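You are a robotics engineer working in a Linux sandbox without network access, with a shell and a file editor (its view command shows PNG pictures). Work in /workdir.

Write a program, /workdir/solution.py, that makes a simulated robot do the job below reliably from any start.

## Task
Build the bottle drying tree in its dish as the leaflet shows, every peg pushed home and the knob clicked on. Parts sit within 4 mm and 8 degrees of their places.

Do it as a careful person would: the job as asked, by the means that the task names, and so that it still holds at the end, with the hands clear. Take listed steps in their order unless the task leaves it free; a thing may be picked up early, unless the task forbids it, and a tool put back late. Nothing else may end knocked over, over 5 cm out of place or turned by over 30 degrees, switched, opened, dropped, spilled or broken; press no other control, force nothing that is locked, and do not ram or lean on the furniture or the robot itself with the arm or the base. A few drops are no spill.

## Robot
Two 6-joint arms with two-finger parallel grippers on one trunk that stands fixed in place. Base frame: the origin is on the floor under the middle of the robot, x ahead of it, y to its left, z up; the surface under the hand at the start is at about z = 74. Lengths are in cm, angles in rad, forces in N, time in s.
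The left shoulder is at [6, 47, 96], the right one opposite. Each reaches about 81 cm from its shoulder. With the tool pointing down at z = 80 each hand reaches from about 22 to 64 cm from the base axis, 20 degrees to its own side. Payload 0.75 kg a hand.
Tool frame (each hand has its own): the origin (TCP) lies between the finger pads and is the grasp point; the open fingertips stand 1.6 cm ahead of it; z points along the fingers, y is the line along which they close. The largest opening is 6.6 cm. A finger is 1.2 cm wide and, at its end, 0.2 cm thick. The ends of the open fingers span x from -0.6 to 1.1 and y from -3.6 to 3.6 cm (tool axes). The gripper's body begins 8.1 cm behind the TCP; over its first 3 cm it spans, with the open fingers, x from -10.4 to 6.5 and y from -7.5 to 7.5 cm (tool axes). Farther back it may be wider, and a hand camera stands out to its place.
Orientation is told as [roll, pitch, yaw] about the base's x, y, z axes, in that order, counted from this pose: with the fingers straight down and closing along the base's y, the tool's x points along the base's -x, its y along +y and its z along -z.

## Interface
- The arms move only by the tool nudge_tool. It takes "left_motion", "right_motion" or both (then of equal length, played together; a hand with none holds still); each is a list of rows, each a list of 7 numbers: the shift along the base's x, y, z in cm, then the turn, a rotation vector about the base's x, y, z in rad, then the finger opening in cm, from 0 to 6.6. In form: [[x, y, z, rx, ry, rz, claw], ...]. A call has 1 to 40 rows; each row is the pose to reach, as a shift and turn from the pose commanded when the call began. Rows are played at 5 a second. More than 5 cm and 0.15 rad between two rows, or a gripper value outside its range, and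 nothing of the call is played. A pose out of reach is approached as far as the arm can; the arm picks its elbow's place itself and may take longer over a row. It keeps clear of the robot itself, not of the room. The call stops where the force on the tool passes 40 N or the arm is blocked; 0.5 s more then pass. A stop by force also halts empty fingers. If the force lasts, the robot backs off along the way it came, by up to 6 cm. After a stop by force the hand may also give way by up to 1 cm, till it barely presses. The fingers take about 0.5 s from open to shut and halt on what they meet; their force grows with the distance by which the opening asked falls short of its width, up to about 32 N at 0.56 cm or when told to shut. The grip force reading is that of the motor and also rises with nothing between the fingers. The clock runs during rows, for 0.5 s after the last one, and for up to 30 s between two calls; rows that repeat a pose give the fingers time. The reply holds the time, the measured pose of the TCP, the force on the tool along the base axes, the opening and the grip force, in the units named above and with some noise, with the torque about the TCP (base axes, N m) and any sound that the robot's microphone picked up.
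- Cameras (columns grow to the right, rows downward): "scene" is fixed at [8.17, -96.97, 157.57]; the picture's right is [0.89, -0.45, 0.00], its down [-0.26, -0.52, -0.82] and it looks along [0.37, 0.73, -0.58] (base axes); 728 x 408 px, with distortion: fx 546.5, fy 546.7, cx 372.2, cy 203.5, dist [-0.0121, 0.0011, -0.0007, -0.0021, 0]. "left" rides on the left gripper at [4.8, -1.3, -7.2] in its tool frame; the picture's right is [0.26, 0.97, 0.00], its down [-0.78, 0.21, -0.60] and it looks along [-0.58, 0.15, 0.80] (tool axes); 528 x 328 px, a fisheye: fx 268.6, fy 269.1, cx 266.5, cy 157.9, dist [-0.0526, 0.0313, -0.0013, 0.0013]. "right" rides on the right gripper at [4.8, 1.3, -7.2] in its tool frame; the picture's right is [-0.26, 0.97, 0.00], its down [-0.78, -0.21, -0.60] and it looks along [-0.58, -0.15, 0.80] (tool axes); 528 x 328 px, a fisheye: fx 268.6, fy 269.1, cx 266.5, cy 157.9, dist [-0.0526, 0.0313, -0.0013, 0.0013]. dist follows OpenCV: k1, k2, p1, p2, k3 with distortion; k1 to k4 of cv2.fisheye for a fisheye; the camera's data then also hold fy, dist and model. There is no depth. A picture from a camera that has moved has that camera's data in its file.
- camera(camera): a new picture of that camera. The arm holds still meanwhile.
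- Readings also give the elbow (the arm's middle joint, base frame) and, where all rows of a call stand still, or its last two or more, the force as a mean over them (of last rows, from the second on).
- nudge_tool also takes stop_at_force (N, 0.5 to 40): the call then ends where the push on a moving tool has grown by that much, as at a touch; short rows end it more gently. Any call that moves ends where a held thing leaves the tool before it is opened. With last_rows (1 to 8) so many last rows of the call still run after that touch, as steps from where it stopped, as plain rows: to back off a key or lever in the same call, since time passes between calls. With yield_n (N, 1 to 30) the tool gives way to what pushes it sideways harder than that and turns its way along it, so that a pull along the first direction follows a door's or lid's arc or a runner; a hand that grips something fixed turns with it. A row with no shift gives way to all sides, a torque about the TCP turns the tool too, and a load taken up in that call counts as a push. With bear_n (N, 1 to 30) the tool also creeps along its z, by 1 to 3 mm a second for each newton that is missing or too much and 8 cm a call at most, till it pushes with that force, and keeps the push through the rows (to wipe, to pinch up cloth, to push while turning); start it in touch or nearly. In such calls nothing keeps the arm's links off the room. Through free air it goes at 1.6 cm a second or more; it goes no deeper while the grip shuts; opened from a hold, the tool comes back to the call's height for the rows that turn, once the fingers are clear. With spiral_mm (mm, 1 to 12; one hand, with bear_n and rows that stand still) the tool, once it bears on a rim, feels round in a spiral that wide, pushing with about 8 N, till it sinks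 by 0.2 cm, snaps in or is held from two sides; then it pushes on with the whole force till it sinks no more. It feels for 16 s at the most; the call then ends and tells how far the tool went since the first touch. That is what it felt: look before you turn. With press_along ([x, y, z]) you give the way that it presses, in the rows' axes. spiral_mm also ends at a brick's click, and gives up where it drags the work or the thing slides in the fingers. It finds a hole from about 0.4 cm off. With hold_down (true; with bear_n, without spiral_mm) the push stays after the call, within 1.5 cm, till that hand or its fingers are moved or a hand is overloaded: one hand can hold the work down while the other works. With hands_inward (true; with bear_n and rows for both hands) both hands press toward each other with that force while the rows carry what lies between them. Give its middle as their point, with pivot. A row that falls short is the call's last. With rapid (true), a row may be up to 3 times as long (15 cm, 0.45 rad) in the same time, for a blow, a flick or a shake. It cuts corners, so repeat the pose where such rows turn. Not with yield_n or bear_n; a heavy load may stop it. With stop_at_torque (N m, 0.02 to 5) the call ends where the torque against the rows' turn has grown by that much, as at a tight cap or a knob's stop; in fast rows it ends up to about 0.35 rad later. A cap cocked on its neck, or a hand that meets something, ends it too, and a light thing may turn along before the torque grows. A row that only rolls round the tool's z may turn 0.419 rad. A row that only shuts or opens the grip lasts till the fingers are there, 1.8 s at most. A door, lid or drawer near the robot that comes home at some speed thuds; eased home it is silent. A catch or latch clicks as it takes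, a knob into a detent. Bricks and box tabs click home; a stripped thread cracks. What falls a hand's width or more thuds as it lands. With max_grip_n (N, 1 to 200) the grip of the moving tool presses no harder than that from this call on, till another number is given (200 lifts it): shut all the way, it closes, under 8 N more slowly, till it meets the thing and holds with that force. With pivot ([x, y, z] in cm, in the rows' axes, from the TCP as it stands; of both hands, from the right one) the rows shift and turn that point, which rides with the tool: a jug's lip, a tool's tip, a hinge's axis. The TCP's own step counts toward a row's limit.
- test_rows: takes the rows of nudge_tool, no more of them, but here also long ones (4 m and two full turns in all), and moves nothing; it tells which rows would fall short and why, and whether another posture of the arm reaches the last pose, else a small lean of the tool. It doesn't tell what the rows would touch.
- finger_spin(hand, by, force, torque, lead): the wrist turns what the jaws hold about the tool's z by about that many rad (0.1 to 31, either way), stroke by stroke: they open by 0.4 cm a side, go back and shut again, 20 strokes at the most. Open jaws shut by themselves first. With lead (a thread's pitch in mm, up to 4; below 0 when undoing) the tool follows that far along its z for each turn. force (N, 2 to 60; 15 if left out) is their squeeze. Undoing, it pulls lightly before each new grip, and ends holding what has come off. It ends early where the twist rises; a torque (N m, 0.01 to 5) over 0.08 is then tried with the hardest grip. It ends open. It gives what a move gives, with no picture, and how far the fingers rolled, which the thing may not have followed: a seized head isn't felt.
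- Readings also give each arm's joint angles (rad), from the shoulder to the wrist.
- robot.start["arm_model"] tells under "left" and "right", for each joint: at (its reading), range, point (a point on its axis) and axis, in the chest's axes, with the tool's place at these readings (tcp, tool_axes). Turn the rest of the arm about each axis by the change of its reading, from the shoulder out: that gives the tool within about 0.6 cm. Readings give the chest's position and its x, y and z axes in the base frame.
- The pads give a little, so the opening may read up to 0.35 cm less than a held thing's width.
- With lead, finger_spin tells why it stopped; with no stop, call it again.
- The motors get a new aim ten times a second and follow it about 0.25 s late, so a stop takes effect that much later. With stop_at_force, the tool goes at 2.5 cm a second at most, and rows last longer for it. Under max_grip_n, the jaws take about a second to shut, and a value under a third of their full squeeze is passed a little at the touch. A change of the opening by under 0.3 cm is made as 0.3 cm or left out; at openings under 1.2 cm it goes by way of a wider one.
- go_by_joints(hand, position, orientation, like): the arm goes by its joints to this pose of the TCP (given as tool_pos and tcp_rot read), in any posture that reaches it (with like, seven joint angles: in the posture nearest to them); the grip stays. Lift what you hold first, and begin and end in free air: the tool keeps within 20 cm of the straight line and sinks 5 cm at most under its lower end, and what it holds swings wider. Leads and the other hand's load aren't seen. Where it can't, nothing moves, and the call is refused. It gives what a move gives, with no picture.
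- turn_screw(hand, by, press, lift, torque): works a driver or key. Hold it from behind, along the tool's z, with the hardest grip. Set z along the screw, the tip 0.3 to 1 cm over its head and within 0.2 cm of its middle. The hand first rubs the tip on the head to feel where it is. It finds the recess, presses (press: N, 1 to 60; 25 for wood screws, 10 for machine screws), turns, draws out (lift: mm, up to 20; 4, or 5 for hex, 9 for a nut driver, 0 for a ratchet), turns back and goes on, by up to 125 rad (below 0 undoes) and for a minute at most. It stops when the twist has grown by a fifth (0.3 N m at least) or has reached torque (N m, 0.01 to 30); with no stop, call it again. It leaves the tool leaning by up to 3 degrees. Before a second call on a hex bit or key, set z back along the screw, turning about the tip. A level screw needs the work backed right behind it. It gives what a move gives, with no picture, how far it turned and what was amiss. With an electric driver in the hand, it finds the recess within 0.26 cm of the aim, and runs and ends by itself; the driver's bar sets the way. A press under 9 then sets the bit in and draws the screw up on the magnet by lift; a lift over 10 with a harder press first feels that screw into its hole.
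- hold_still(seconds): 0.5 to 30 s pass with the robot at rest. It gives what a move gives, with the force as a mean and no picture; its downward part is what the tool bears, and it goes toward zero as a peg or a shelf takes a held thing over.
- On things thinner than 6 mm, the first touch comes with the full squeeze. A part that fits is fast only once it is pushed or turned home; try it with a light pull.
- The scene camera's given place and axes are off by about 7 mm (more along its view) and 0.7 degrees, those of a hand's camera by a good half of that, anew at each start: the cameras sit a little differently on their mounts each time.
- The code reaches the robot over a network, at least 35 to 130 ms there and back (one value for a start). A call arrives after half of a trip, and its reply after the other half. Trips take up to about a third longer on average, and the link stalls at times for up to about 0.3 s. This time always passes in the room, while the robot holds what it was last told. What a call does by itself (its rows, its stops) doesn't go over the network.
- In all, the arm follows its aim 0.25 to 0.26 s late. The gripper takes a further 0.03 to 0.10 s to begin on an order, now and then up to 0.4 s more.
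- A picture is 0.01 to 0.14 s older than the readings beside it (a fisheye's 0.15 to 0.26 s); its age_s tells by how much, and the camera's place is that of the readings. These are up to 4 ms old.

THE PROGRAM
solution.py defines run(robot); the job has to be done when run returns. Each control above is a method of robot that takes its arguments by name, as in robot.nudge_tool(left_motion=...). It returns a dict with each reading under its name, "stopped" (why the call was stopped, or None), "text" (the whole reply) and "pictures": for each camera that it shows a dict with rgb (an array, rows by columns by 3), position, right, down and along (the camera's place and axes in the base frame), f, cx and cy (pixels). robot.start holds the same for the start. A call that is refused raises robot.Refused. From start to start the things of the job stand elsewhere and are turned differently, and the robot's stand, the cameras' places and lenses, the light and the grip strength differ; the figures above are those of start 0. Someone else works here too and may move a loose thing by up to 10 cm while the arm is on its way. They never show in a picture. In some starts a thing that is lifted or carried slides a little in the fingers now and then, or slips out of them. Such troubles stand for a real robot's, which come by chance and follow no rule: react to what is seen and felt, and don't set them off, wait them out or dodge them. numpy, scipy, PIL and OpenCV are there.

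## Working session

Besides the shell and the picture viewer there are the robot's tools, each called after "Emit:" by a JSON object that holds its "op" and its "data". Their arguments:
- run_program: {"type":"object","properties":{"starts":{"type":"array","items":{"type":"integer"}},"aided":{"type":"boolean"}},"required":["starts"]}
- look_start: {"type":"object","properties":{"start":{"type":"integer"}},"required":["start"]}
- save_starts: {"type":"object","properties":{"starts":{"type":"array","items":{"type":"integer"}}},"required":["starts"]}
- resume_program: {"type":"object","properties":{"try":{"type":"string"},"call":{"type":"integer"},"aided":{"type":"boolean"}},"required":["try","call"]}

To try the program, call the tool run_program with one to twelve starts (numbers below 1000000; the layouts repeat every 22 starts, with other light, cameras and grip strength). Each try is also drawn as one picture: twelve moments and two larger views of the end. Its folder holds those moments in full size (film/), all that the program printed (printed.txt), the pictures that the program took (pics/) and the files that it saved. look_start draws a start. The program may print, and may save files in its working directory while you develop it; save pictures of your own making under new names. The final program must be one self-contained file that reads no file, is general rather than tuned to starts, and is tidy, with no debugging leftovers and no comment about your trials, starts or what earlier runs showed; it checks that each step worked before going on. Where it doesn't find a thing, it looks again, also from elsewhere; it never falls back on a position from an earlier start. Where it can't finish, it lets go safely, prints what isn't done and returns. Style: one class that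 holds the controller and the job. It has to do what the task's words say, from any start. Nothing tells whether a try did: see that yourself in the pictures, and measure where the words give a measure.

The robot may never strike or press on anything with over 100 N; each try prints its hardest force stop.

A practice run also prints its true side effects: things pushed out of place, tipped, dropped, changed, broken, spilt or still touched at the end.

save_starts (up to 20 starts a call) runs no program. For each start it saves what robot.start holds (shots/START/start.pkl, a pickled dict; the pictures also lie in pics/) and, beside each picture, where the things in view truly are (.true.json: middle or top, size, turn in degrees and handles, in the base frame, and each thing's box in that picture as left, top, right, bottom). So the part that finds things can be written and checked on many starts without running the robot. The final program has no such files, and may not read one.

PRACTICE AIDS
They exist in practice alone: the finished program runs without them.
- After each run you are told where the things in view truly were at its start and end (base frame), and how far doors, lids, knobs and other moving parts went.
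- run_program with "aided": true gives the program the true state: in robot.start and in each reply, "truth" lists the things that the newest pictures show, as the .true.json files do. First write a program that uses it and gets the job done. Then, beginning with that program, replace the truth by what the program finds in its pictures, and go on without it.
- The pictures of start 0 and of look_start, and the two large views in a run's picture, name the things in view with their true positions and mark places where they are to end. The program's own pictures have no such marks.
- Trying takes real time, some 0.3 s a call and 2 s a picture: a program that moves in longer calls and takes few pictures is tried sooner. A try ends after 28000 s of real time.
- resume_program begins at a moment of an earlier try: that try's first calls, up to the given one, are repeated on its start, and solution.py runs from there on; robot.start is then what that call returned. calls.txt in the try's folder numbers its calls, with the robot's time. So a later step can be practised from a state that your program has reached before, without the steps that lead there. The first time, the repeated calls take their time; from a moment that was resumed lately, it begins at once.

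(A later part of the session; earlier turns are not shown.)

```bash
cd /workdir && cat src/10_arms.py src/15_room.py
```

```text
class Trouble(Exception):
    """A step that did not work."""


class TreeBuilder:
    """Controls both arms, keeps track of the parts, and does the job."""

    def __init__(self, robot):
        self.robot = robot
        self.reading = robot.start
        self.heard = ""
        self.parts = []
        self.arms = {hand: self.new_arm(hand, 21 * k) for k, hand in enumerate(HANDS)}
        spread = np.r_[0.012, 0.015, 0.02, 0.035, 0.035, 0.035, [WOBBLE] * 6, [0.006] * 3, [0.4] * 3, 0.3, 0.3, 0.5]
        self.doubt = np.diag(np.tile(spread, 2) ** 2)

    def new_arm(self, hand, slot):
        """errors: joint offsets, their passing wobble, the camera's turn and shift, the base's shift."""
        start = self.robot.start
        shoulder = np.add(start["chest position"], start["arm_model"][hand]["point"][1])
        tool = self.read_pose(hand)
        return Record(name=hand, slot=slot, shoulder=shoulder, sign=JOINT_SIGN[hand], aim=tool,
                      mount=inverse(tool) @ self.given_camera(start["pictures"][hand]),
                      errors=np.zeros(21), seen_at=None, trim=np.zeros(6), opening=OPEN, load=None)

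    def other(self, arm):
        return self.arms["left" if arm.name == "right" else "right"]

    # ---------------------------------------------------------------- kinematics

    @staticmethod
    def chain(arm, q):
        """The tool's pose, and each joint's axis and a point on it."""
        waist = about_z(arm.sign * q[0])
        upper = waist @ about_y(q[1])
        fore = upper @ about_y(q[2])
        roll = fore @ about_z(arm.sign * q[3])
        hand = roll @ about_y(q[4])
        elbow = arm.shoulder + upper @ UPPER_ARM
        wrist = elbow + FOREARM * fore[:, 2]
        tool = pose(hand @ about_z(arm.sign * q[5]), wrist + HAND_LENGTH * hand[:, 2])
        axes = np.array([arm.sign * UP, waist[:, 1], waist[:, 1], arm.sign * fore[:, 2], roll[:, 1],
                         arm.sign * hand[:, 2]])
        return tool, axes, np.array([arm.shoulder, arm.shoulder, elbow, wrist, wrist, wrist])

    def jacobian(self, arm, q, point=None):
        """Turn and shift of a point of the tool for each joint's motion."""
        tool, axes, pivots = self.chain(arm, q)
        point = tool[:3, 3] if point is None else point
        return np.vstack([axes.T, np.cross(axes, point - pivots).T])

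    @staticmethod
    def solve(arm, tool):
        """Joint angles for a pose, elbow up; a pose beyond reach gives the stretched arm."""
        wrist = tool[:3, 3] - HAND_LENGTH * tool[:3, 2] - arm.shoulder
        upper, kink = np.linalg.norm(UPPER_ARM), np.arctan2(UPPER_ARM[0], UPPER_ARM[2])
        bend = np.arccos(np.clip((wrist @ wrist - upper ** 2 - FOREARM ** 2) / (2 * upper * FOREARM), -1, 1))
        waist = np.arctan2(wrist[1], wrist[0])
        lift = (np.arctan2(np.hypot(*wrist[:2]), wrist[2]) - kink
                - np.arctan2(FOREARM * np.sin(bend), upper + FOREARM * np.cos(bend)))
        rest = (about_z(waist) @ about_y(lift + bend + kink)).T @ tool[:3, :3]
        return np.array([arm.sign * waist, lift, bend + kink, arm.sign * np.arctan2(rest[1, 2], rest[0, 2]),
                         np.arccos(np.clip(rest[2, 2], -1, 1)), arm.sign * np.arctan2(rest[2, 1], -rest[2, 0])])

    def joints_for(self, arm, tool):
        """The joint readings at which the tool truly has this pose."""
        return self.solve(arm, shifted(tool, -arm.errors[18:])) - arm.errors[:6] - arm.errors[6:12]

    def true_tool(self, arm, q):
        return shifted(self.chain(arm, q + arm.errors[:6] + arm.errors[6:12])[0], arm.errors[18:])

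    def read_pose(self, hand):
        angles = Rotation.from_euler("xyz", self.reading[hand + "_tcp_rot"]).as_matrix()
        return pose(angles @ FINGERS_DOWN, self.reading[hand + "_tool_pos"])

    def joints(self, arm):
        return self.solve(arm, self.read_pose(arm.name))

    def tool(self, arm):
        return self.true_tool(arm, self.joints(arm))

    def width(self, arm):
        return self.reading[arm.name + "_width"]

    # ---------------------------------------------------------------- motion

    def note(self, reply):
        self.reading = reply
        self.heard += str(reply.get("heard", ""))

    def play(self, paths, **options):
        """Plays joint aims, given for each hand's name, as rows. False if the call was cut short."""
        count = max(len(path) for path in paths.values())
        for first in range(0, count, 40):
            rows, aims = {}, {}
            for hand, path in paths.items():
                arm, rows[hand + "_motion"] = self.arms[hand], []
                for k in range(first, min(count, first + 40)):
                    aims[hand] = self.chain(arm, path[min(k, len(path) - 1)])[0]
                    twist = twist_between(arm.aim, aims[hand]).tolist()
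                    rows[hand + "_motion"].append(twist[3:] + twist[:3] + [float(arm.opening)])
            self.note(self.robot.nudge_tool(**rows, **options))
            for hand in paths:
                self.arms[hand].aim = aims[hand]
            if self.reading["stopped"] or "out of reach" in self.reading["text"]:
                for hand in paths:
                    self.arms[hand].aim = self.read_pose(hand)
                return False
        return True

    def aimed(self, arm):
        return self.solve(arm, arm.aim)

    def between(self, arm, start, end, pace):
        """Joint aims from start to end, the start left out, with rows of at most pace cm."""
        count = int(abs(end - start).max() / 0.15) + 1
        while True:
            path = [start + (end - start) * k / count for k in range(count + 1)]
            tools = [self.chain(arm, q)[0] for q in path]
            twists = np.array([twist_between(a, b) for a, b in zip(tools, tools[1:])])
            excess = max(np.linalg.norm(twists[:, :3], axis=1).max() * 28,
                         np.linalg.norm(twists[:, 3:], axis=1).max()) / pace
            if excess <= 1:
                return path[1:]
            count = max(count + 1, int(count * excess))

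    def through(self, arm, aims, pace=3.5):
        path = [self.aimed(arm)]
        for q in aims:
            path += self.between(arm, path[-1], q, pace)
        if not self.play({arm.name: path[1:] + path[-1:]}):
            raise Trouble("the arm was stopped on its way")

    def lag(self, arm, q, ways):
        """How far the aim must lead joints that move these ways, against friction and weight."""
        tool, _, pivots = self.chain(arm, q)
        outward = about_z(arm.sign * q[0])[:, 0]
        hand = (tool[:3, 3] + pivots[3]) / 2
        sag = np.array([0, 4.2e-4 * (hand - pivots[1]) @ outward, 2.5e-4 * (hand - pivots[2]) @ outward, 0, 0, 0])
        return DEAD_BAND * ways - sag + arm.trim

    def follow(self, arm, tools):
        """Moves the tool through closely spaced true poses."""
        q, aims = self.joints(arm), []
        stations = [self.joints_for(arm, tool) for tool in tools]
        ways = np.clip((self.aimed(arm) - q - self.lag(arm, q, np.zeros(6))) / DEAD_BAND, -1, 1)
        for previous, q in zip([q] + stations, stations):
            ways = np.clip(ways + (q - previous) / 0.002, -1, 1)
            aims.append(q + self.lag(arm, q, ways))
        self.through(arm, aims)

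    def slide(self, arm, goal, step=1.0):
        """Moves the tool to a true pose along a straight line."""
        start = self.tool(arm)
        twist = twist_between(start, goal)
        count = int(max(np.linalg.norm(twist[3:]), 25 * np.linalg.norm(twist[:3])) / step) + 1
        self.follow(arm, [nudged(start, twist * k / count) for k in range(1, count + 1)])

    def rates(self, arm, q, direction):
        """The joints' motion for each cm that the tool goes in a direction."""
        return np.linalg.solve(self.jacobian(arm, q), np.r_[0, 0, 0, direction])

    def settle(self, arm, goal, direction, tolerance=0.05, tries=4):
        """Brings the tool exactly to a true pose, each joint arriving the way it will go on."""
        q = self.joints_for(arm, goal)
        rates = self.rates(arm, q, direction)
        back = np.sign(rates) * (2.4 * DEAD_BAND + 0.002) + 0.5 * rates
        for _ in range(tries):
            aim = q + self.lag(arm, q, np.sign(rates))
            self.through(arm, [aim - back * share for share in (1, 1, 0.3, 0.15, 0.05, 0)], 2.0)
            arm.trim = np.clip(arm.trim + 0.85 * (q - self.joints(arm)), -0.03, 0.03)
            if sideways(self.tool(arm)[:3, 3] - goal[:3, 3], direction) < tolerance:
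                break

    def press(self, arm, goal, direction, push):
        """Aims at a true pose, going in a direction, and pushes on there with a force vector."""
        q = self.joints_for(arm, goal)
        give = self.jacobian(arm, q)[3:].T @ push / STIFFNESS
        aim = q + self.lag(arm, q, np.sign(self.rates(arm, q, direction))) + give
        self.through(arm, [(aim + self.aimed(arm)) / 2, aim], 1.0)

    def relax(self, arm):
        """Ends a push without pulling."""
        q = self.joints(arm)
        aim = q + self.lag(arm, q, np.zeros(6))
        self.through(arm, [(aim + self.aimed(arm)) / 2, aim], 1.0)

    def grip(self, arm, opening, force=200):
        arm.opening = opening
        self.play({arm.name: [self.aimed(arm)] * 2}, max_grip_n=force)
        return self.width(arm)

    def take_aim(self, arm):
        """Makes the commanded pose known by sending the arm to where it is."""
        q = self.joints(arm)
        aim = self.chain(arm, q + self.lag(arm, q, np.zeros(6)))[0]
        angles = Rotation.from_matrix(aim[:3, :3] @ FINGERS_DOWN).as_euler("xyz")
        try:
            self.note(self.robot.go_by_joints(hand=arm.name, position=aim[:3, 3].tolist(),
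                                              orientation=angles.tolist(), like=np.insert(q, 2, 0).tolist()))
            arm.aim = aim
        except self.robot.Refused:
            pass

    # ---------------------------------------------------------------- room

    def those(self, kind=None, *states):
        return [part for part in self.parts if kind in (None, part.kind) and part.state in states]

    def unfound(self):
        return [part for part in self.those(None, "missing", "glimpsed") if part.kind != "holder"]

    def in_hand(self, arm):
        """The held part's pose in the tool's frame."""
        return self.true_mount(arm) @ arm.load.frame

    def place_of(self, part):
        for arm in self.arms.values():
            if arm.load and arm.load.part is part:
                return self.tool(arm) @ self.in_hand(arm)
        return part.frame

    def obstacles(self, skip=(), spin=0.0):
        """The balls of all standing parts, with the tree turned by spin."""
        balls = [np.zeros((0, 4))]
        for part in self.those(None, "glimpsed", "loose", "built"):
            frame = swung(part.frame, self.dish.frame[:3, 3], spin) if part.state == "built" else part.frame
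            if part not in skip:
                balls += [placed(frame, BALLS[kind]) for kind in [part.kind] + ["holder"] * part.rack]
        return np.vstack(balls)

    def arm_balls(self, arm, q, opening, laden=False):
        tool, _, pivots = self.chain(arm, q + arm.errors[:6])
        finger = FINGER_BALLS + [0, opening / 2, 0, 0]
        balls = [finger, finger * [1, -1, 1, 1], BODY_BALLS]
        if laden and arm.load:
            balls.append(placed(self.in_hand(arm), BALLS[arm.load.part.kind]))
        forearm = np.c_[np.linspace(pivots[3], pivots[2], 6), np.full(6, 3.8)]
        return np.vstack([placed(tool, np.vstack(balls)), forearm]) + [*arm.errors[18:], 0]

    def clearance(self, balls, obstacles, floor=BOARD):
        """The least distance of balls from the obstacles, the floor, the leaflet and the robot's platform."""
        x, _, z, radius = balls.T
        leaflet = (self.leaflet_foot - x) * np.cos(LEAFLET_SLANT) + (z - BOARD) * np.sin(LEAFLET_SLANT)
        beyond = balls[:, [0, 2]] - PLATFORM
        platform = np.linalg.norm(np.maximum(beyond, 0), axis=1) + np.minimum(beyond.max(1), 0)
        return min(gap_between(balls, obstacles), (np.min([z - floor, leaflet, platform], 0) - radius).min())

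    @staticmethod
    def strain(q):
        """Grows as the joints near their limits or the arm its full stretch."""
        margin = np.minimum(q - JOINT_LOW, JOINT_HIGH - q)
        return np.inf if margin.min() < 0 else (np.maximum(1 - margin / 0.45, 0) ** 2).sum() * 2

    def effort(self, arm, tools, opening, obstacles, least=0.25, floor=BOARD):
        """How awkward and how cramped the worst of these poses is; infinite if one cannot be taken."""
        joints = [self.joints_for(arm, tool) for tool in tools]
        strain = max(map(self.strain, joints))
        if strain == np.inf:
            return np.inf
        balls = np.vstack([self.arm_balls(arm, q, opening) for q in joints])
        gap = self.clearance(balls, obstacles, floor)
        if balls[:, 0].min() < PLATFORM[0] + 8:
            as_read = Record(**{**vars(arm), "errors": np.zeros(21)})
            gap = min([gap] + [self.clearance(self.arm_balls(as_read, q, opening), obstacles[:0], 0) for q in joints])
        return np.inf if gap < least else strain + 2 * max(1 - (gap - least) / 1.5, 0) ** 2

    def safe_floor(self):
        """Hands keep above the tallest part while there is one whose place is not known."""
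        return BOARD + (PEG_LENGTH if self.unfound() else 0)

    def parking(self, arm):
        return pose(hand_turn(0.3 * arm.sign), (28, -35 * arm.sign, 100))

    def route(self, arm, goal):
        """Joint angles that lead clear of everything to a pose, or None."""
        other = self.other(arm)
        theirs = self.arm_balls(other, self.joints(other), self.width(other), True) + [0, 0, 0, 1]
        obstacles, floor = np.vstack([self.obstacles(), theirs]), self.safe_floor()
        opening = max(arm.opening, self.width(arm))

        def gap(q):
            return self.clearance(self.arm_balls(arm, q, opening, True), obstacles, floor)

        def lifted(q, height):
            tool = self.true_tool(arm, q)
            inward = unit((arm.shoulder - tool[:3, 3]) * [1, 1, 0])
            return np.clip(self.joints_for(arm, shifted(tool, height * (UP + inward / 3))), JOINT_LOW, JOINT_HIGH)

        start, end = self.joints(arm), self.joints_for(arm, goal)
        ends = [(self.true_tool(arm, q)[:3, 3], gap(q) - 0.3) for q in (start, end)]

        def free(q):
            place = self.true_tool(arm, q)[:3, 3]
            return gap(q) > min([1.8] + [least + 0.15 * np.linalg.norm(place - point) for point, least in ends])

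        parked = self.joints_for(arm, self.parking(arm))
        detours = [[]] + [[lifted((start + end) / 2, height)] for height in (5, 10)]
        detours += [[lifted(start, a), *middle, lifted(end, b)] for middle in ([], [parked])
                    for a, b in ((4, 4), (10, 4), (4, 10), (10, 10), (16, 5), (5, 16), (18, 18))]
        for detour in detours:
            stations = [start, *detour, end]
            if all(free(q) for a, b in zip(stations, stations[1:]) for q in self.between(arm, a, b, 1.5)):
                return stations[1:]
        return None

    def travel(self, arm, goal):
        """Moves to a pose through free air; the other arm makes way if it has to."""
        stations, other = self.route(arm, goal), self.other(arm)
        if stations is None and not (other.load and other.load.engaged):
            aside = self.route(other, self.parking(other))
            if aside:
                self.through({other.name: [self.aim_for(other, q) for q in aside]})
                stations = self.route(arm, goal)
        if stations is None:
            raise Trouble("there is no free way for the arm")
        arm.trim *= np.exp(-abs(stations[-1] - self.joints(arm)).max())
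        ways = np.clip((stations[-1] - [self.joints(arm), *stations][-2]) / 0.02, -1, 1)
        aims = [self.aim_for(arm, q) for q in stations]
        self.through({arm.name: aims[:-1] + [aims[-1] + DEAD_BAND * ways] * 2})

    def bearing(self, arm, point):
        return np.arctan2(*(point - arm.shoulder)[1::-1])

    def vantage(self, arm, target, swing=0.0, lean=0.5, distance=13.0):
        """A pose near the wanted one from which the hand points at a place, or None."""
        obstacles, floor, best = self.obstacles(), self.safe_floor(), (np.inf, None)
        changes = sorted((abs(a) + 1.5 * abs(b) + 1.2 * c, a, b, c) for a in (0, 0.3, -0.3, 0.7, -0.7, 1.3, -1.3)
                         for b in (0, 0.2, -0.2, 0.45, -0.45) for c in (0, 0.3, 0.7, 1.2))
        for cost, a, b, c in changes:
            if cost >= best[0]:
                break
            rotation = hand_turn(self.bearing(arm, target) + swing + a, min(lean + b, 1.15))
            tool = pose(rotation, target - rotation[:, 2] * distance * (1 + c))
            cost += 0.5 * self.effort(arm, [tool], OPEN, obstacles, 2.0, floor)
            if cost < best[0]:
                best = (cost, tool)
        return best[1]
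```

```bash
cd /workdir && cat src/20_eyes.py
```

```text
    # ---------------------------------------------------------------- pictures

    @staticmethod
    def given_camera(picture):
        u, _, v = np.linalg.svd(np.column_stack([picture["right"], picture["down"], picture["along"]]))
        return pose(u @ v, picture["position"])

    @staticmethod
    def true_mount(arm):
        return nudged(arm.mount, arm.errors[12:18])

    def camera(self, view):
        return self.true_tool(view.arm, view.q) @ self.true_mount(view.arm)

    @staticmethod
    def pixels(view, points):
        """Where points in the camera's frame show in the fisheye picture."""
        lens, k = view.lens, view.lens["dist"]
        radius = np.hypot(points[..., 0], points[..., 1]) + 1e-9
        angle = np.arctan2(radius, points[..., 2])
        square = np.minimum(angle, 1.4) ** 2
        scale = angle * (1 + square * (k[0] + square * (k[1] + square * (k[2] + square * k[3])))) / radius
        return points[..., :2] * scale[..., None] * [lens["f"], lens["fy"]] + [lens["cx"], lens["cy"]]

    @staticmethod
    def sample(image, places):
        places = np.asarray(places, np.float32)
        return cv2.remap(image, places, None, cv2.INTER_LINEAR, borderMode=cv2.BORDER_CONSTANT)

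    def look(self, arm):
        picture = self.robot.camera(camera=arm.name)["pictures"][arm.name]
        return self.new_view(arm, picture, self.width(arm))

    def new_view(self, arm, picture, width):
        """A picture with its edge and colour maps."""
        q = self.solve(arm, self.given_camera(picture) @ inverse(arm.mount))
        if arm.seen_at is not None:
            keep = np.exp(-0.05 - abs(q - arm.seen_at) / 0.15)
            slots = np.arange(arm.slot + 6, arm.slot + 12)
            arm.errors[6:12] *= keep
            self.doubt[slots] *= keep[:, None]
            self.doubt[:, slots] *= keep
            self.doubt[slots, slots] += (1 - keep ** 2) * WOBBLE ** 2
        arm.seen_at = q
        image = cv2.GaussianBlur(picture["rgb"].astype(np.float32), (0, 0), 0.6)
        logs = np.log(image + 12)
        gx, gy = (cv2.Sobel(logs, -1, *order, scale=1 / 8) for order in ((1, 0), (0, 1)))
        xx, xy, yy = (gx * gx).sum(2), (gx * gy).sum(2), (gy * gy).sum(2)
        slant = cv2.GaussianBlur(np.dstack([xx - yy, 2 * xy]) / (xx + yy + 0.006)[..., None], (0, 0), 0.8)
        red, green, blue = np.moveaxis(logs, 2, 0)
        colour = {"red": np.clip((red - 2 * green + blue - 0.15) / 0.25, 0, 1),
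                  "teal": np.clip((green - red - 0.05) / 0.2, 0, 1), "cream": blue}
        view = Record(arm=arm, q=q, lens=picture, width=width, image=image, slant=slant, colour=colour)
        view.clear = self.clear_of_fingers(view)
        return view

    @staticmethod
    def finger_lines(width):
        """Points on the three straight sides of each finger's outline, and their tangents."""
        points, tangents = [], []
        for side in (-1, 1):
            y = width / 2
            for a, b, count in (([-1.98, y + 0.485, -3.38], [-0.2, y, 1.62], 20),
                                ([-0.2, y, 1.62], [0.78, y, 1.62], 10),
                                ([0.78, y + 0.19, 1.62], [1.375, y + 1.505, -1.38], 20)):
                a, b = np.multiply(a, [1, side, 1]), np.multiply(b, [1, side, 1])
                points.append(a + np.linspace(0.1, 0.9, count)[:, None] * (b - a))
                tangents.append(np.tile(side * unit(b - a), (count, 1)))
        return np.vstack(points), np.vstack(tangents)

    def clear_of_fingers(self, view):
        clear = np.zeros(view.image.shape[:2], np.uint8)
        clear[3:-3, 3:-3] = 1
        tip = [(-0.2, 0, 1.62), (0.78, 0, 1.62), (0.78, 0.19, 1.62)]
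        root = [(-1.98, 0.48, -3.4), (1.8, 0.48, -3.4), (1.65, 2.1, -2.7)]
        heel = [(-3.2, 0.8, -7), (2.2, 0.6, -7), (1.7, 3.6, -3), (-1.7, 4.2, -3.2), (2.2, 4.6, -5), (-2, 4.6, -7)]
        share = np.linspace(0, 1, 5)[:, None, None, None]
        for side in (-1, 1):
            for corners in (tip + root, root + heel):
                corners = (np.array(corners) + [0, view.width / 2, 0]) * [1, side, 1]
                points = (corners[:, None] * share + corners[None] * (1 - share)).reshape(-1, 3)
                outline = self.pixels(view, carry(inverse(self.true_mount(view.arm)), points))
                cv2.fillConvexPoly(clear, cv2.convexHull(np.round(outline).astype(np.int32)), 0)
        return cv2.erode(clear, np.ones((7, 7), np.uint8)).astype(np.float32)

    def normals(self, view, points, tangents):
        places = self.pixels(view, points)
        along = self.pixels(view, points + 0.02 * tangents) - places
        length = np.linalg.norm(along, axis=1) + 1e-9
        return places, np.c_[-along[:, 1], along[:, 0]] / length[:, None], length / 0.02

    def nearest_edges(self, view, places, normals, reach):
        """For each place, the offset along its normal of the likeliest edge, and that edge's strength."""
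        offsets = np.arange(-reach - 1, reach + 1.01, 0.5)
        lines = places[:, None] + normals[:, None] * offsets[:, None]
        along = np.c_[-normals[:, 1], normals[:, 0]][:, None]
        profile = sum(self.sample(view.image, lines + k * along) for k in (-1, 0, 1)) / 3
        slope = np.linalg.norm(profile[:, 2:] - profile[:, :-2], axis=2)
        middle, offsets = slope[:, 1:-1], offsets[2:-2]
        merit = np.sqrt(middle) * (middle >= slope[:, 2:]) * (middle > slope[:, :-2]) * np.exp(-(offsets / reach) ** 2)
        best, rows = merit.argmax(1), np.arange(len(places))
        a, b, c = (slope[rows, best + k] for k in range(3))
        return offsets[best] + 0.25 * (a - c) / np.minimum(a - 2 * b + c, -1e-6), b * (merit.max(1) > 0)

    def align(self, view, outline, frame, spread, reaches, guess=np.zeros(6)):
        """Fits a model's edges to the picture.

        outline(frame) gives the visible edge points and tangents in the model's own frame, frame is the
        model's expected pose in the camera's frame and spread the covariance of that. Returns the twist
        that fits, its information, and the share of points that lie on an edge.
        """
        twist, prior = np.array(guess, float), np.linalg.inv(spread)
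        for reach in reaches:
            placed = nudged(frame, twist)
            points, tangents = outline(placed)
            if len(points) < 12:
                return None
            places, normals, _ = self.normals(view, carry(placed, points), tangents @ placed[:3, :3].T)
            offsets, strength = self.nearest_edges(view, places, normals, reach)
            targets = places + normals * offsets[:, None]
            for _ in range(3):
                placed = nudged(frame, twist)
                seen = carry(placed, points)
                places = self.pixels(view, seen)
                misses = ((targets - places) * normals).sum(1)
                slope = np.stack([((self.pixels(view, seen + 1e-3 * e) - places) * normals).sum(1) * 1e3
                                  for e in np.eye(3)], 1)
                slope = np.c_[np.cross(seen - placed[:3, 3], slope), slope]
                weights = np.clip((strength - 3) / 12, 0, 1) / (1 + (3 * misses / reach) ** 2) / (0.4 * reach) ** 2
                information = slope.T @ (slope * weights[:, None])
                evidence = slope.T @ (weights * misses) + information @ twist
                twist = np.linalg.solve(information + prior, evidence)
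        return Record(twist=twist, information=information, evidence=evidence, places=places, count=len(places),
                      share=np.mean((abs(misses) < 1.0) & (strength > 5)))

    def absorb(self, slope, fit, noise):
        """Kalman update of the arms' errors and the parts' poses from one fit."""
        linked = self.doubt @ slope.T
        gain = linked @ np.linalg.inv(np.eye(6) + fit.information @ (slope @ linked + noise))
        change = gain @ fit.evidence
        self.doubt -= gain @ fit.information @ linked.T
        self.doubt = (self.doubt + self.doubt.T) / 2
        for arm in self.arms.values():
            arm.errors += change[arm.slot:arm.slot + 21]
        for part in self.parts:
            part.frame = nudged(part.frame, change[part.slot:part.slot + 6])

    def find_fingers(self, view):
        """Learns from the outline of the open fingers how the camera sits on the hand."""
        arm = view.arm
        points, tangents = self.finger_lines(view.width)
        frame = inverse(self.true_mount(arm))
        seen = carry(frame, points)
        _, normals, _ = self.normals(view, seen, tangents @ frame[:3, :3].T)
        axis = np.arange(-1.3, 1.31, 0.08)
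        shifts = np.stack(np.meshgrid(axis, axis, axis[::2]), -1).reshape(-1, 3)
        places = self.pixels(view, seen + shifts[:, None])
        light = np.log(view.image.sum(2) + 30)
        contrast = np.clip(self.sample(light, places - 2.5 * normals) - self.sample(light, places + 2.5 * normals),
                           -1.2, 1.2).sum(1)
        slope = np.zeros((6, len(self.doubt)))
        lever = np.cross(np.eye(3), -self.true_mount(arm)[:3, 3]).T
        slope[:, arm.slot + 12:arm.slot + 18] = -np.kron(np.eye(2), frame[:3, :3]) @ np.block(
            [[np.eye(3), np.zeros((3, 3))], [lever, np.eye(3)]])
        noise = np.diag(np.repeat([0.002, 0.03], 3) ** 2)
        fit = self.align(view, lambda _: (points, tangents), frame, slope @ self.doubt @ slope.T + noise,
                         (5, 4, 3, 2, 2), np.r_[0, 0, 0, shifts[contrast.argmax()]])
        if fit.share < 0.8:
            return False
        self.absorb(slope, fit, noise)
        view.clear = self.clear_of_fingers(view)
        return True

    # ---------------------------------------------------------------- parts

    def new_part(self, kind, frame):
        part = Record(kind=kind, frame=frame, slot=len(self.doubt), state="loose", sightings=0, rack=kind == "peg")
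        self.doubt = np.pad(self.doubt, (0, 6))
        self.parts.append(part)
        self.forget(part)
        return part

    def forget(self, part, spread=None):
        """Drops all that ties a part's pose to earlier pictures; it stands upright on the board."""
        if spread is None:
            lean = 0.02 if part.kind == "peg" else 0.003
            spread = [lean, lean, 1.0, 3.0, 3.0, 0.03]
        slots = np.arange(part.slot, part.slot + 6)
        self.doubt[slots] = 0
        self.doubt[:, slots] = 0
        self.doubt[slots, slots] = np.square(spread)

    def solids(self, part):
        return SHAPES[part.kind] + (SHAPES["holder"] if part.rack else [])

    def place_of(self, part):
        for arm in self.arms.values():
            if arm.load and arm.load.part is part:
                return self.tool(arm) @ self.true_mount(arm) @ arm.load.frame
        return part.frame

    def outliner(self, view, part):
        """The function that gives a part's visible edges for a pose in the camera's frame."""
        to_camera = inverse(self.camera(view))
        others = [(other, to_camera @ self.place_of(other)) for other in self.parts
                  if other is not part and other.state != "lost"]

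        def outline(frame):
            eye = inverse(frame)[:3, 3]
            step = np.clip(np.linalg.norm(eye - UP * BOUNDS[part.kind][0]) / 100, 0.1, 0.3)
            points, tangents = map(np.vstack, zip(*(edges(solid, eye, step) for solid in self.solids(part))))
            seen = carry(frame, points)
            places, _, stretch = self.normals(view, seen, tangents @ frame[:3, :3].T)
            shown = (self.sample(view.clear, places[None])[0] > 0.99) & (stretch * np.linalg.norm(seen, axis=1) > 60)
            for blocker, placed in [(part, frame)] + others:
                height, radius = BOUNDS[blocker.kind]
                middle, rays = carry(placed, UP * height), seen / np.linalg.norm(seen, axis=1)[:, None]
                near = np.flatnonzero(shown & (np.linalg.norm(np.cross(rays, middle), axis=1) < radius))
                if len(near):
                    sight = carry(inverse(placed), seen[near, None] - rays[near, None] * SIGHT_STEPS[:, None])
                    for solid in self.solids(blocker):
                        shown[near] &= ~contains(solid, sight).any(1)
            return points[shown], tangents[shown]

        return outline

    def sweep(self, view, outline, frame, spread, spins):
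        """The twist, out of shifts across the picture and spins about the part's axis, that fits best."""
        distance = np.linalg.norm(frame[:3, 3])
        ray = frame[:3, 3] / distance
        across = np.linalg.svd(ray[None])[2][1:]
        flat = across @ spread[3:, 3:] @ across.T + np.eye(2) * (distance / 270) ** 2
        limit = min(3.2 * np.sqrt(np.linalg.eigvalsh(flat)[1]), distance / 5)
        axis = np.arange(0, limit, max(distance / 200, limit / 22))
        grid = np.stack(np.meshgrid(*[np.r_[-axis[:0:-1], axis]] * 2), -1).reshape(-1, 2)
        surprise = (grid @ np.linalg.inv(flat) * grid).sum(1)
        shifts, surprise = grid[surprise < 12] @ across, surprise[surprise < 12]
        best, twist = -np.inf, np.zeros(6)
        for spin in spins:
            spun = nudged(frame, np.r_[frame[:3, 2] * spin, 0, 0, 0])
            points, tangents = outline(spun)
            if len(points) < 12:
                continue
            seen = carry(spun, points)
            places, normals, _ = self.normals(view, seen, tangents @ spun[:3, :3].T)
            middle = seen.mean(0)
            moved = places + (self.pixels(view, middle + shifts) - self.pixels(view, middle))[:, None]
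            wanted = np.c_[normals[:, 0] ** 2 - normals[:, 1] ** 2, 2 * normals[:, 0] * normals[:, 1]]
            merit = (self.sample(view.slant * view.clear[..., None], moved) * wanted).sum(2).mean(1) - 0.004 * surprise
            if merit.max() > best:
                best, twist = merit.max(), np.r_[frame[:3, 2] * spin, shifts[merit.argmax()]]
        return twist

    def fit_part(self, view, part):
        """Fits a standing or built part near where it is expected."""
        arm, camera = view.arm, self.camera(view)
        origin, tool = part.frame[:3, 3], self.true_tool(arm, view.q)
        joints = self.jacobian(arm, view.q + arm.errors[:6], origin)
        spin = np.vstack([tool[:3, :3], np.cross(tool[:3, :3].T, origin - camera[:3, 3]).T])
        slope = np.zeros((6, len(self.doubt)))
        slope[:, arm.slot:arm.slot + 15] = -np.hstack([joints, joints, spin])
        slope[3:, arm.slot + 15:arm.slot + 21] = -np.hstack([tool[:3, :3], np.eye(3)])
        slope[:, part.slot:part.slot + 6] = np.eye(6)
        slope = np.kron(np.eye(2), camera[:3, :3].T) @ slope
        frame = inverse(camera) @ part.frame
        noise = np.diag(np.repeat([0.004, 0.001 * np.linalg.norm(frame[:3, 3])], 3) ** 2)
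        noise[3:, 3:] += 0.005 ** 2 * np.outer(frame[:3, 3], frame[:3, 3])
        spread = slope @ self.doubt @ slope.T + noise
        doubt = np.sqrt(frame[:3, 2] @ spread[:3, :3] @ frame[:3, 2]) if part.kind in ("hub", "dish") else 0
        spins = np.arange(0, min(3 * doubt + 0.01, 0.8), 0.11)
        outline = self.outliner(view, part)
        guess = self.sweep(view, outline, frame, spread, np.r_[-spins[:0:-1], spins])
        fit = self.align(view, outline, frame, spread, (5, 3.5, 2.5, 2, 2), guess)
        if fit:
            fit.slope, fit.noise = slope, noise
            fit.surprise = fit.twist @ np.linalg.solve(spread, fit.twist)
        return fit

    def track(self, view, part, least=40):
        """Updates a part's pose, and the arm's calibration, from a picture. False if it doesn't show."""
        fit = self.fit_part(view, part)
        if not fit or fit.count < least or fit.share < 0.55 or fit.surprise > 40:
            return False
        self.absorb(fit.slope, fit, fit.noise)
        part.sightings += 1
        return True

    def fit_load(self, view, slack=1.0):
        """Fits the held part; between the pads it can only shift along them and turn about their normal."""
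        load, to_camera = view.arm.load, inverse(self.true_mount(view.arm))
        lever = np.cross(np.eye(3), load.taken[:3, 3] - carry(to_camera, load.contact)).T
        slope = np.block([[np.eye(3), np.zeros((3, 3))], [lever, np.eye(3)]]) @ np.kron(np.eye(2), to_camera[:3, :3])
        spread = slope @ np.diag(np.square([0.015, 0.012 * slack, 0.03, 0.06 * slack, 0.08, 0.08 * slack])) @ slope.T
        outline = self.outliner(view, load.part)
        guess = self.sweep(view, outline, load.taken, spread, [0.0])
        fit = self.align(view, outline, load.taken, spread, (6, 4, 3, 2, 2), guess)
        if fit:
            fit.surprise = fit.twist @ np.linalg.solve(spread, fit.twist)
            fit.frame = nudged(load.taken, fit.twist)
        return fit

    def spot(self, view, kind):
        """Places on the board, best first, where the colours suggest an upright part of this kind."""
        colour, levels, gap = {
            "dish": ("red", [(1.0, 7.5), (1.0, 4.0)], 3.5), "hub": ("red", [(1.0, 1.2), (3.0, 1.2), (5.0, 1.2)], 3.5),
            "cup": ("teal", [(3.6, 2.2), (2.5, 1.0)], 1.6), "knob": ("cream", [(2.3, 0.9)], 1.3),
            "peg": ("cream", [(3.0, 0.2), (4.5, 0.2), (6.0, 0.2), (7.5, 0.2)], 1.1)}[kind]
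        camera = self.camera(view)
        cell = 0.3 if colour == "cream" else 0.6
        ground = np.stack(np.meshgrid(np.arange(19, 72, cell), np.arange(-42, 42, cell) + camera[1, 3], [BOARD]), -1)[:, :, 0]
        away = (ground - camera[:3, 3]) * [1, 1, 0]
        away /= np.linalg.norm(away, axis=2, keepdims=True) + 1e-9
        aside = np.cross(UP, away)
        layers = np.dstack([view.colour[colour], view.clear])

        def at(height, radius, angle):
            points = ground + UP * height + radius * (np.cos(angle) * aside + np.sin(angle) * away)
            return np.moveaxis(self.sample(layers, self.pixels(view, carry(inverse(camera), points))), 2, 0)

        merit, shown, count = 0, 0, 0
        for height, radius in levels:
            for angle in np.arange(0, 6.2, np.pi if kind == "peg" else np.pi / 4):
                inside, inside_clear = at(height, radius, angle)
                outside, outside_clear = at(height, levels[0][1] + gap, angle)
                weight = inside_clear * outside_clear
                merit, shown, count = merit + weight * np.clip(inside - outside, -1, 0.8), shown + weight, count + 1
        merit = (merit / np.maximum(shown, 0.7 * count)).astype(np.float32)
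        size = 2 * int(2.0 / cell) + 1
        merit = cv2.GaussianBlur(merit, (0, 0), 0.8)
        peaks = (merit == cv2.dilate(merit, np.ones((size, size), np.uint8))) & (merit > 0.33)
        return ground[peaks][np.argsort(-merit[peaks])]
```

```bash
cd /workdir && cat src/dev.py xl.py x8.py x9.py x5.py; wc -l src/*; md5sum src/* old/src1/*
```

```text
import pickle,os,time,traceback
np.set_printoptions(precision=2,suppress=True,linewidth=170)
RESUME=None
class Spy:
    def __init__(s,robot):
        s.r=robot; s.start=robot.start; s.Refused=robot.Refused; s.n=0; s.log=[]
    def __getattr__(s,k):
        f=getattr(s.r,k)
        def g(**kw):
            o=f(**kw); s.n+=1; s.log.append((s.n,k,kw,o)); return o
        return g
class Dev(TreeBuilder):
    def __init__(s,robot):
        s.robot=Spy(robot)
        if RESUME: s.restore(RESUME)
        else: super().__init__(s.robot)
        if not hasattr(s,'reading'): s.reading=s.robot.hold_still(seconds=.5)
        s.nv=0; os.makedirs('ov',exist_ok=True); os.makedirs('st',exist_ok=True); s.out=open('dev.txt','w'); s.fits=[]; s.lags=[]
    def say(s,*a): print('[%d %.0f]'%(s.robot.n,s.reading['t']),*a,file=s.out,flush=True)
    def note(s,reply):
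        super().note(reply)
        ex={k:v for k,v in reply.items() if k not in s.robot.start and k not in('truth',) and 'allow a turn' not in k and 'mean force' not in k}
        ex.pop('stops so far',None)
        if reply['stopped'] or ex: s.say('  !!',reply['stopped'],ex)
    def play(s,paths,**k):
        ok=super().play(paths,**k)
        for h in paths:
            a=s.arms[h]
            if ok and h+'_mean force' in s.reading: s.lags.append((h,s.joints(a),s.aimed(a)-s.joints(a),s.jacobian(a,s.joints(a)).T@np.r_[s.reading[h+'_ft_torque'],np.array(s.reading[h+'_mean force'])/100]))
        return ok
    def show(s,arm,tag=''):
        h=arm.name; s.say(tag,h,s.tool(arm)[:3,3],'lag',np.round((s.aimed(arm)-s.joints(arm))*1000),'F',s.reading[h+'_wrist_force'],'w',s.width(arm),s.reading[h+'_grasp_force'])
    def new_view(s,arm,picture,width):
        v=super().new_view(arm,picture,width); v.n=s.robot.n; v.ov=picture['rgb'].copy(); return v
    def mark(s,v,places,ok):
        if not hasattr(v,'big'): v.big=cv2.resize(v.ov,None,fx=2,fy=2,interpolation=cv2.INTER_CUBIC)
        for p in places: cv2.circle(v.big,(int(p[0]*2+1),int(p[1]*2+1)),1,(0,255,0) if ok else (0,128,255),-1)
        cv2.imwrite('ov/%04d.jpg'%v.n,v.big[::-1,::-1,::-1])
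    def fit_part(s,v,part):
        s.lastfit=super().fit_part(v,part); return s.lastfit
    def track(s,v,part,*a,**k):
        old=part.frame; ok=super().track(v,part,*a,**k); f=s.lastfit
        if f is not None:
            s.mark(v,f.places,ok)
            if ok or part.sightings: s.say('  track',v.arm.name[0],part.kind,part.slot,ok,'n',f.count,'sh %.2f su %.1f'%(f.share,f.surprise),part.frame[:3,3],'yaw %.1f tilt %.1f'%(np.degrees(heading(part.frame)),np.degrees(np.arccos(min(1,part.frame[2,2])))),'d',part.frame[:3,3]-old[:3,3])
        return ok
    def checkpoint(s,name):
        d={k:v for k,v in s.__dict__.items() if k not in('robot','out','lastfit','fits','lags')}
        pickle.dump((s.robot.n,d),open(f'st/{name}.pkl','wb')); s.say('checkpoint',name)
    def restore(s,path):
        s.robot.n,d=pickle.load(open(path,'rb')); s.__dict__.update(d)
    def finish(s):
        pickle.dump(s.robot.log,open('log.pkl','wb')); pickle.dump(s.lags,open('lags.pkl','wb'))
    def go(s,arm,T):
        q=s.joints_for(arm,T); s.through(arm,[q+s.lag(arm,q,np.sign(q-s.joints(arm)))])
    def eye(s,arm,target,R,d):
        m=s.true_mount(arm); return pose(R,np.array(target)-R@(m[:3,3]+m[:3,2]*d))
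def run(robot):
    s=Dev(robot)
    try: job(s)
    except Exception: s.say(traceback.format_exc()); print(traceback.format_exc())
    s.finish()
def boot(s):
    L,R=s.arms['left'],s.arms['right']
    for a in (L,R):
        s.say(s.find_fingers(s.new_view(a,s.robot.start['pictures'][a.name],6.6)),a.errors[12:18]); s.take_aim(a)
    for t in s.robot.start['truth']:
        k=t['name'].split()[-1]
        if k not in SHAPES: continue
        p=s.new_part(k,pose(about_z(np.radians(t['yaw'])),[*t['centre'][:2],75])); s.forget(p,[.003,.003,.02,.05,.05,.02])
def near(s,k,x,y): return min([p for p in s.parts if p.kind==k and p.state=='loose'],key=lambda p:np.hypot(*(p.frame[:2,3]-[x,y])))
def see(s,a,kinds=('dish','hub','peg')):
    v=s.look(a)
    for k in kinds:
        for p in s.parts:
            if p.kind==k and p.state!='held' and np.linalg.norm(p.frame[:3,3]-s.camera(v)[:3,3])<30: s.track(v,p)
    return v
def seeload(s,v,slack=1):
    f=s.fit_load(v,slack); a=v.arm; s.mark(v,f.places,True); a.load.frame=f.frame; T=s.true_mount(a)@f.frame; T0=s.true_mount(a)@a.load.taken
    s.say('  load n',f.count,'sh %.2f su %.1f'%(f.share,f.surprise),T[:3,3],T[:3,2]*57.3,'tw',twist_between(T0,T)*[57,57,57,1,1,1])
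def pick(s,R,p,h,rot,op,f=200):
    G=lambda dz:pose(rot,p.frame[:3,3]+UP*(h+dz)-rot@[.3,0,.8])
    R.opening=op; s.go(R,G(11)); s.slide(R,G(6)); v=s.look(R); s.track(v,p); s.settle(R,G(2.5),-UP); v=s.look(R); s.track(v,p)
    s.settle(R,G(2.5),-UP); s.slide(R,G(0),.5); s.say('miss',twist_between(s.tool(R),G(0))); v=s.look(R); s.track(v,p); fr=inverse(s.camera(v))@p.frame
    s.grip(R,0,f); s.show(R,'gripped'); T=s.tool(R); p.state='held'
    R.load=Record(part=p,frame=fr,taken=fr,contact=np.array([.3,0,.8]))
    seeload(s,s.look(R)); p.rack=False
    s.slide(R,shifted(T,UP*4),.6); s.slide(R,shifted(T,UP*12)); s.show(R,'lifted'); seeload(s,s.look(R))
def hover(s,a,place,gap,targets,n=3):
    goal=lambda g:place()@pose(place=UP*g)@inverse(s.true_mount(a)@a.load.frame)
    d=-place()[:3,2]
    s.go(a,goal(gap+5)); s.go(a,goal(gap+1))
    for i in range(n):
        v=s.look(a); seeload(s,v)
        for t in targets: s.track(v,t)
        m=twist_between(s.place_of(a.load.part),place()@pose(place=UP*gap)); s.say('  hover miss',m[:3]*57,place()[:3,:3].T@m[3:])
        if i<n-1: s.settle(a,goal(gap),d)
def rel(s,a,place,tag=''):
    T=inverse(place)@s.place_of(a.load.part); h=a.name
    s.say(tag,'rel',T[:3,3],turn_of(T[:3,:3])*57,'lag',np.round((s.aimed(a)-s.joints(a))*1000),'F',s.reading.get(h+'_mean force',s.reading[h+'_wrist_force']),s.width(a))

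def spun(s,a,S,T):
    cur=(T@(s.true_mount(a)@a.load.frame)[:3,:3])
    return S@pose(about_z(heading(pose(S[:3,:3].T@cur))))
def push(s,a,place,fmax,bias=0,each=None):
    ax=-place[:3,2]; goal=place@inverse(s.true_mount(a)@a.load.frame); F=0
    left=lambda:(goal[:3,3]-s.tool(a)[:3,3])@ax
    for i in range(30):
        l=left(); s.press(a,shifted(goal,-ax*(l-.35)),ax,unit(ax-UP*bias)*F); rel(s,a,place,'F=%.0f'%F)
        if each: each(i)
        if l-left()<.22: F+=3
        if F>fmax or left()<-1.5: break
def release(s,a,place,op):
    p=a.load.part; s.relax(a); rel(s,a,place,'relaxed'); s.grip(a,op); p.state='built'; p.frame=place; a.load=None; T=s.tool(a); s.slide(a,shifted(T,-T[:3,2]*7))
RESUME='/workdir/runs/014_start13/st/both.pkl'
SG=np.array([1,1,-1,1,1,1])
def shake(s,items,amps):
    paths={}
    for arm,goal,push in items:
        q=s.joints_for(arm,goal); aim=q+s.lag(arm,q,np.zeros(6))+s.jacobian(arm,q)[3:].T@push/STIFFNESS; a0=s.aimed(arm); n=len(amps)
        paths[arm.name]=[a0+(aim-a0)*min(1,(i+1)/(n*.6))+A*SG*DEAD_BAND for i,A in enumerate(amps)]+[aim]
    s.play(paths)
def wave(a0,a1,n,hold=2): return [a*(-1)**i for i,a in enumerate(np.linspace(a0,a1,n)) for _ in range(hold)]
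def job(s):
    L,R=s.arms['left'],s.arms['right']; s.take_aim(R); s.take_aim(L); AR=(L,R)
    H=sorted([p for p in s.parts if p.kind=='hub'],key=lambda p:p.frame[2,3]); h=H[-1]; d=near(s,'dish',0,0)
    ks={R.name:np.argmin([(h.frame@socket_frame(k))[1,3] for k in range(4)])}; ks['left']=(ks['right']+2)%4
    S={a.name:h.frame@socket_frame(ks[a.name])@pose(place=-UP*SOCKET_DEPTH) for a in AR}
    P={a.name:spun(s,a,S[a.name],hand_turn(1.57*a.sign,.715)) for a in AR}
    G=lambda a,off:shifted(P[a.name],S[a.name][:3,:3]@off)@inverse(s.true_mount(a)@a.load.frame)
    at=lambda a:(inverse(S[a.name])@s.place_of(a.load.part))[:3,3]
    for a in AR: a.trim[:]=0
    def hov(off,n):
        for i in range(n):
            shake(s,[(a,G(a,[*off,2.7]),np.zeros(3)) for a in AR],wave(1.6,.7,6))
            for a in AR: a.trim+=.7*(s.joints_for(a,G(a,[*off,2.7]))-s.joints(a))
            s.say('  hov',*[at(a) for a in AR])
    hov((0,0),4)
    for off in [(0,0),(0,0),(.15,0),(-.15,0),(0,.15),(0,-.15),(.3,0),(-.3,0),(0,.3),(0,-.3),(.45,0),(-.45,0),(0,.45),(0,-.45),(0,0)]:
        hov(off,2)
        shake(s,[(a,G(a,[*off,1.9]),np.zeros(3)) for a in AR],wave(1,1,5)); r1=[at(a) for a in AR]
        shake(s,[(a,G(a,[*off,1.3]),np.zeros(3)) for a in AR],wave(1,1,5)); r2=[at(a) for a in AR]
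        s.say(off,'L',r1[0],r2[0],'R',r1[1],r2[1])
    for F in (3,6,9,12,15,18,21):
        shake(s,[(a,G(a,[0,0,at(a)[2]-.4]),-S[a.name][:3,2]*F) for a in AR],wave(1,1,4)); s.say(F,*[(at(a),s.reading[a.name+'_wrist_force']) for a in AR])
    shake(s,[(a,s.tool(a),np.zeros(3)) for a in AR],[0,0,0]); s.say('relaxed',*[at(a) for a in AR])
    for a in AR: s.look(a)
    for a in AR: release(s,a,P[a.name],3); s.look(a)
    s.checkpoint('pushed')
def job(s):
    L,R=s.arms['left'],s.arms['right']; s.take_aim(R); s.take_aim(L); t0=time.time(); s.say(time.ctime())
    s.go(L,pose(hand_turn(-.3),[28,34,100])); s.go(R,pose(hand_turn(.3),[28,-20,100]))
    for yaw,lean,z in ((0,0,77),(1.57,0,77),(1.57,.5,77),(0,-.4,77),(3.0,.3,77),(2.3,.5,77),(0,0,80),(.8,0,77)):
        for x in (27,25,24,23,22,21,20,19):
            T=pose(hand_turn(yaw,lean),[x,-10,z]); rows=[]
            for G in (shifted(T,[4,0,14]),shifted(T,[0,0,10]),T):
                tw=twist_between(R.aim,G).tolist(); rows.append(tw[3:]+tw[:3]+[3.0])
            try: o=s.robot.test_rows(right_motion=rows)['text']
            except Exception as e: o=str(e)
            s.say(yaw,lean,z,x,o[:260].replace('\n',' | '))
    for i in range(5):
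        s.go(R,pose(hand_turn(.3),[38,-20,100])); s.look(R); s.go(R,pose(hand_turn(.3),[28,-20,100])); s.look(R)
    s.say(time.ctime(),time.time()-t0)
def job(s):
    L,R=s.arms['left'],s.arms['right']; boot(s)
    s.go(L,pose(hand_turn(-.3),[33,24,98]));see(s,L)
    s.go(L,pose(hand_turn(-.9),[33,22,90]));see(s,L)
    PL=pose(hand_turn(-.3),[28,34,100]); PR=pose(hand_turn(.3),[28,-34,100]); s.go(L,PL)
    s.go(R,pose(hand_turn(.3),[33,-22,96]));see(s,R)
    s.go(R,pose(hand_turn(.9),[33,-14,92]));see(s,R)
    d=near(s,'dish',0,0); par=d; seat=DISH_SEAT; H=[]
    for a,xy,yaw,park,off in((R,(41,-18),.785,PR,0),(L,(40,15),np.radians(-69),PL,0),(L,(23,19),np.radians(-30),PL,np.pi/4)):
        h=near(s,'hub',*xy); pick(s,a,h,6.65,hand_turn(yaw,.3),3); s.slide(a,shifted(s.tool(a),UP*8*(len(H)>0)))
        base=par.frame@pose(about_z(np.pi/4*(len(H)>0)),UP*seat)
        k=np.round((heading(h.frame)-yaw+(.9 if a is R else -.9)-heading(base))/QUARTER)
        place=lambda:par.frame@pose(about_z(np.pi/4*(len(H)>0)+k*QUARTER),UP*seat)
        hover(s,a,place,2.2,[d]+H,2); push(s,a,place(),6); release(s,a,place(),3); s.forget(h,[.01,.01,.05,.2,.2,.2]); see(s,a,('dish','hub')); s.go(a,park)
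        par=h; seat=HUB_SEAT; H.append(h)
    p=near(s,'peg',34,-29); pick(s,R,p,4.2,hand_turn(.9),3); s.slide(R,shifted(s.tool(R),UP*8))
    k=np.argmin([(h.frame@socket_frame(k))[1,3] for k in range(4)])
    place=lambda:spun(s,R,h.frame@socket_frame(k)@pose(place=-UP*SOCKET_DEPTH),hand_turn(1.57,.715))
    hover(s,R,place,2.4,H); s.checkpoint('hover')
    def each(i):
        if i%4==3:
            v=s.look(R); seeload(s,v,3)
            for q in H+[d]: s.forget(q,[.03,.03,.05,.5,.5,.1]); s.track(v,q)
    push(s,R,place(),27,.1,each); s.relax(R); each(3); s.checkpoint('pushed')
  200 src/00_head.py
  205 src/10_arms.py
  135 src/15_room.py
  332 src/20_eyes.py
   64 src/dev.py
  936 total
34a48c94911cfa443f7edacd70ad7704  src/00_head.py
75a306e8c8ad30ace180918a2a70f89b  src/10_arms.py
fce889a9751f564054eebc513fd439fc  src/15_room.py
5248714f39a36194274c4d851ab09bc9  src/20_eyes.py
3fee2ed5d1f5026e92e29e3cab760951  src/dev.py
34a48c94911cfa443f7edacd70ad7704  old/src1/00_head.py
75a306e8c8ad30ace180918a2a70f89b  old/src1/10_arms.py
5248714f39a36194274c4d851ab09bc9  old/src1/20_eyes.py
3fee2ed5d1f5026e92e29e3cab760951  old/src1/dev.py
```

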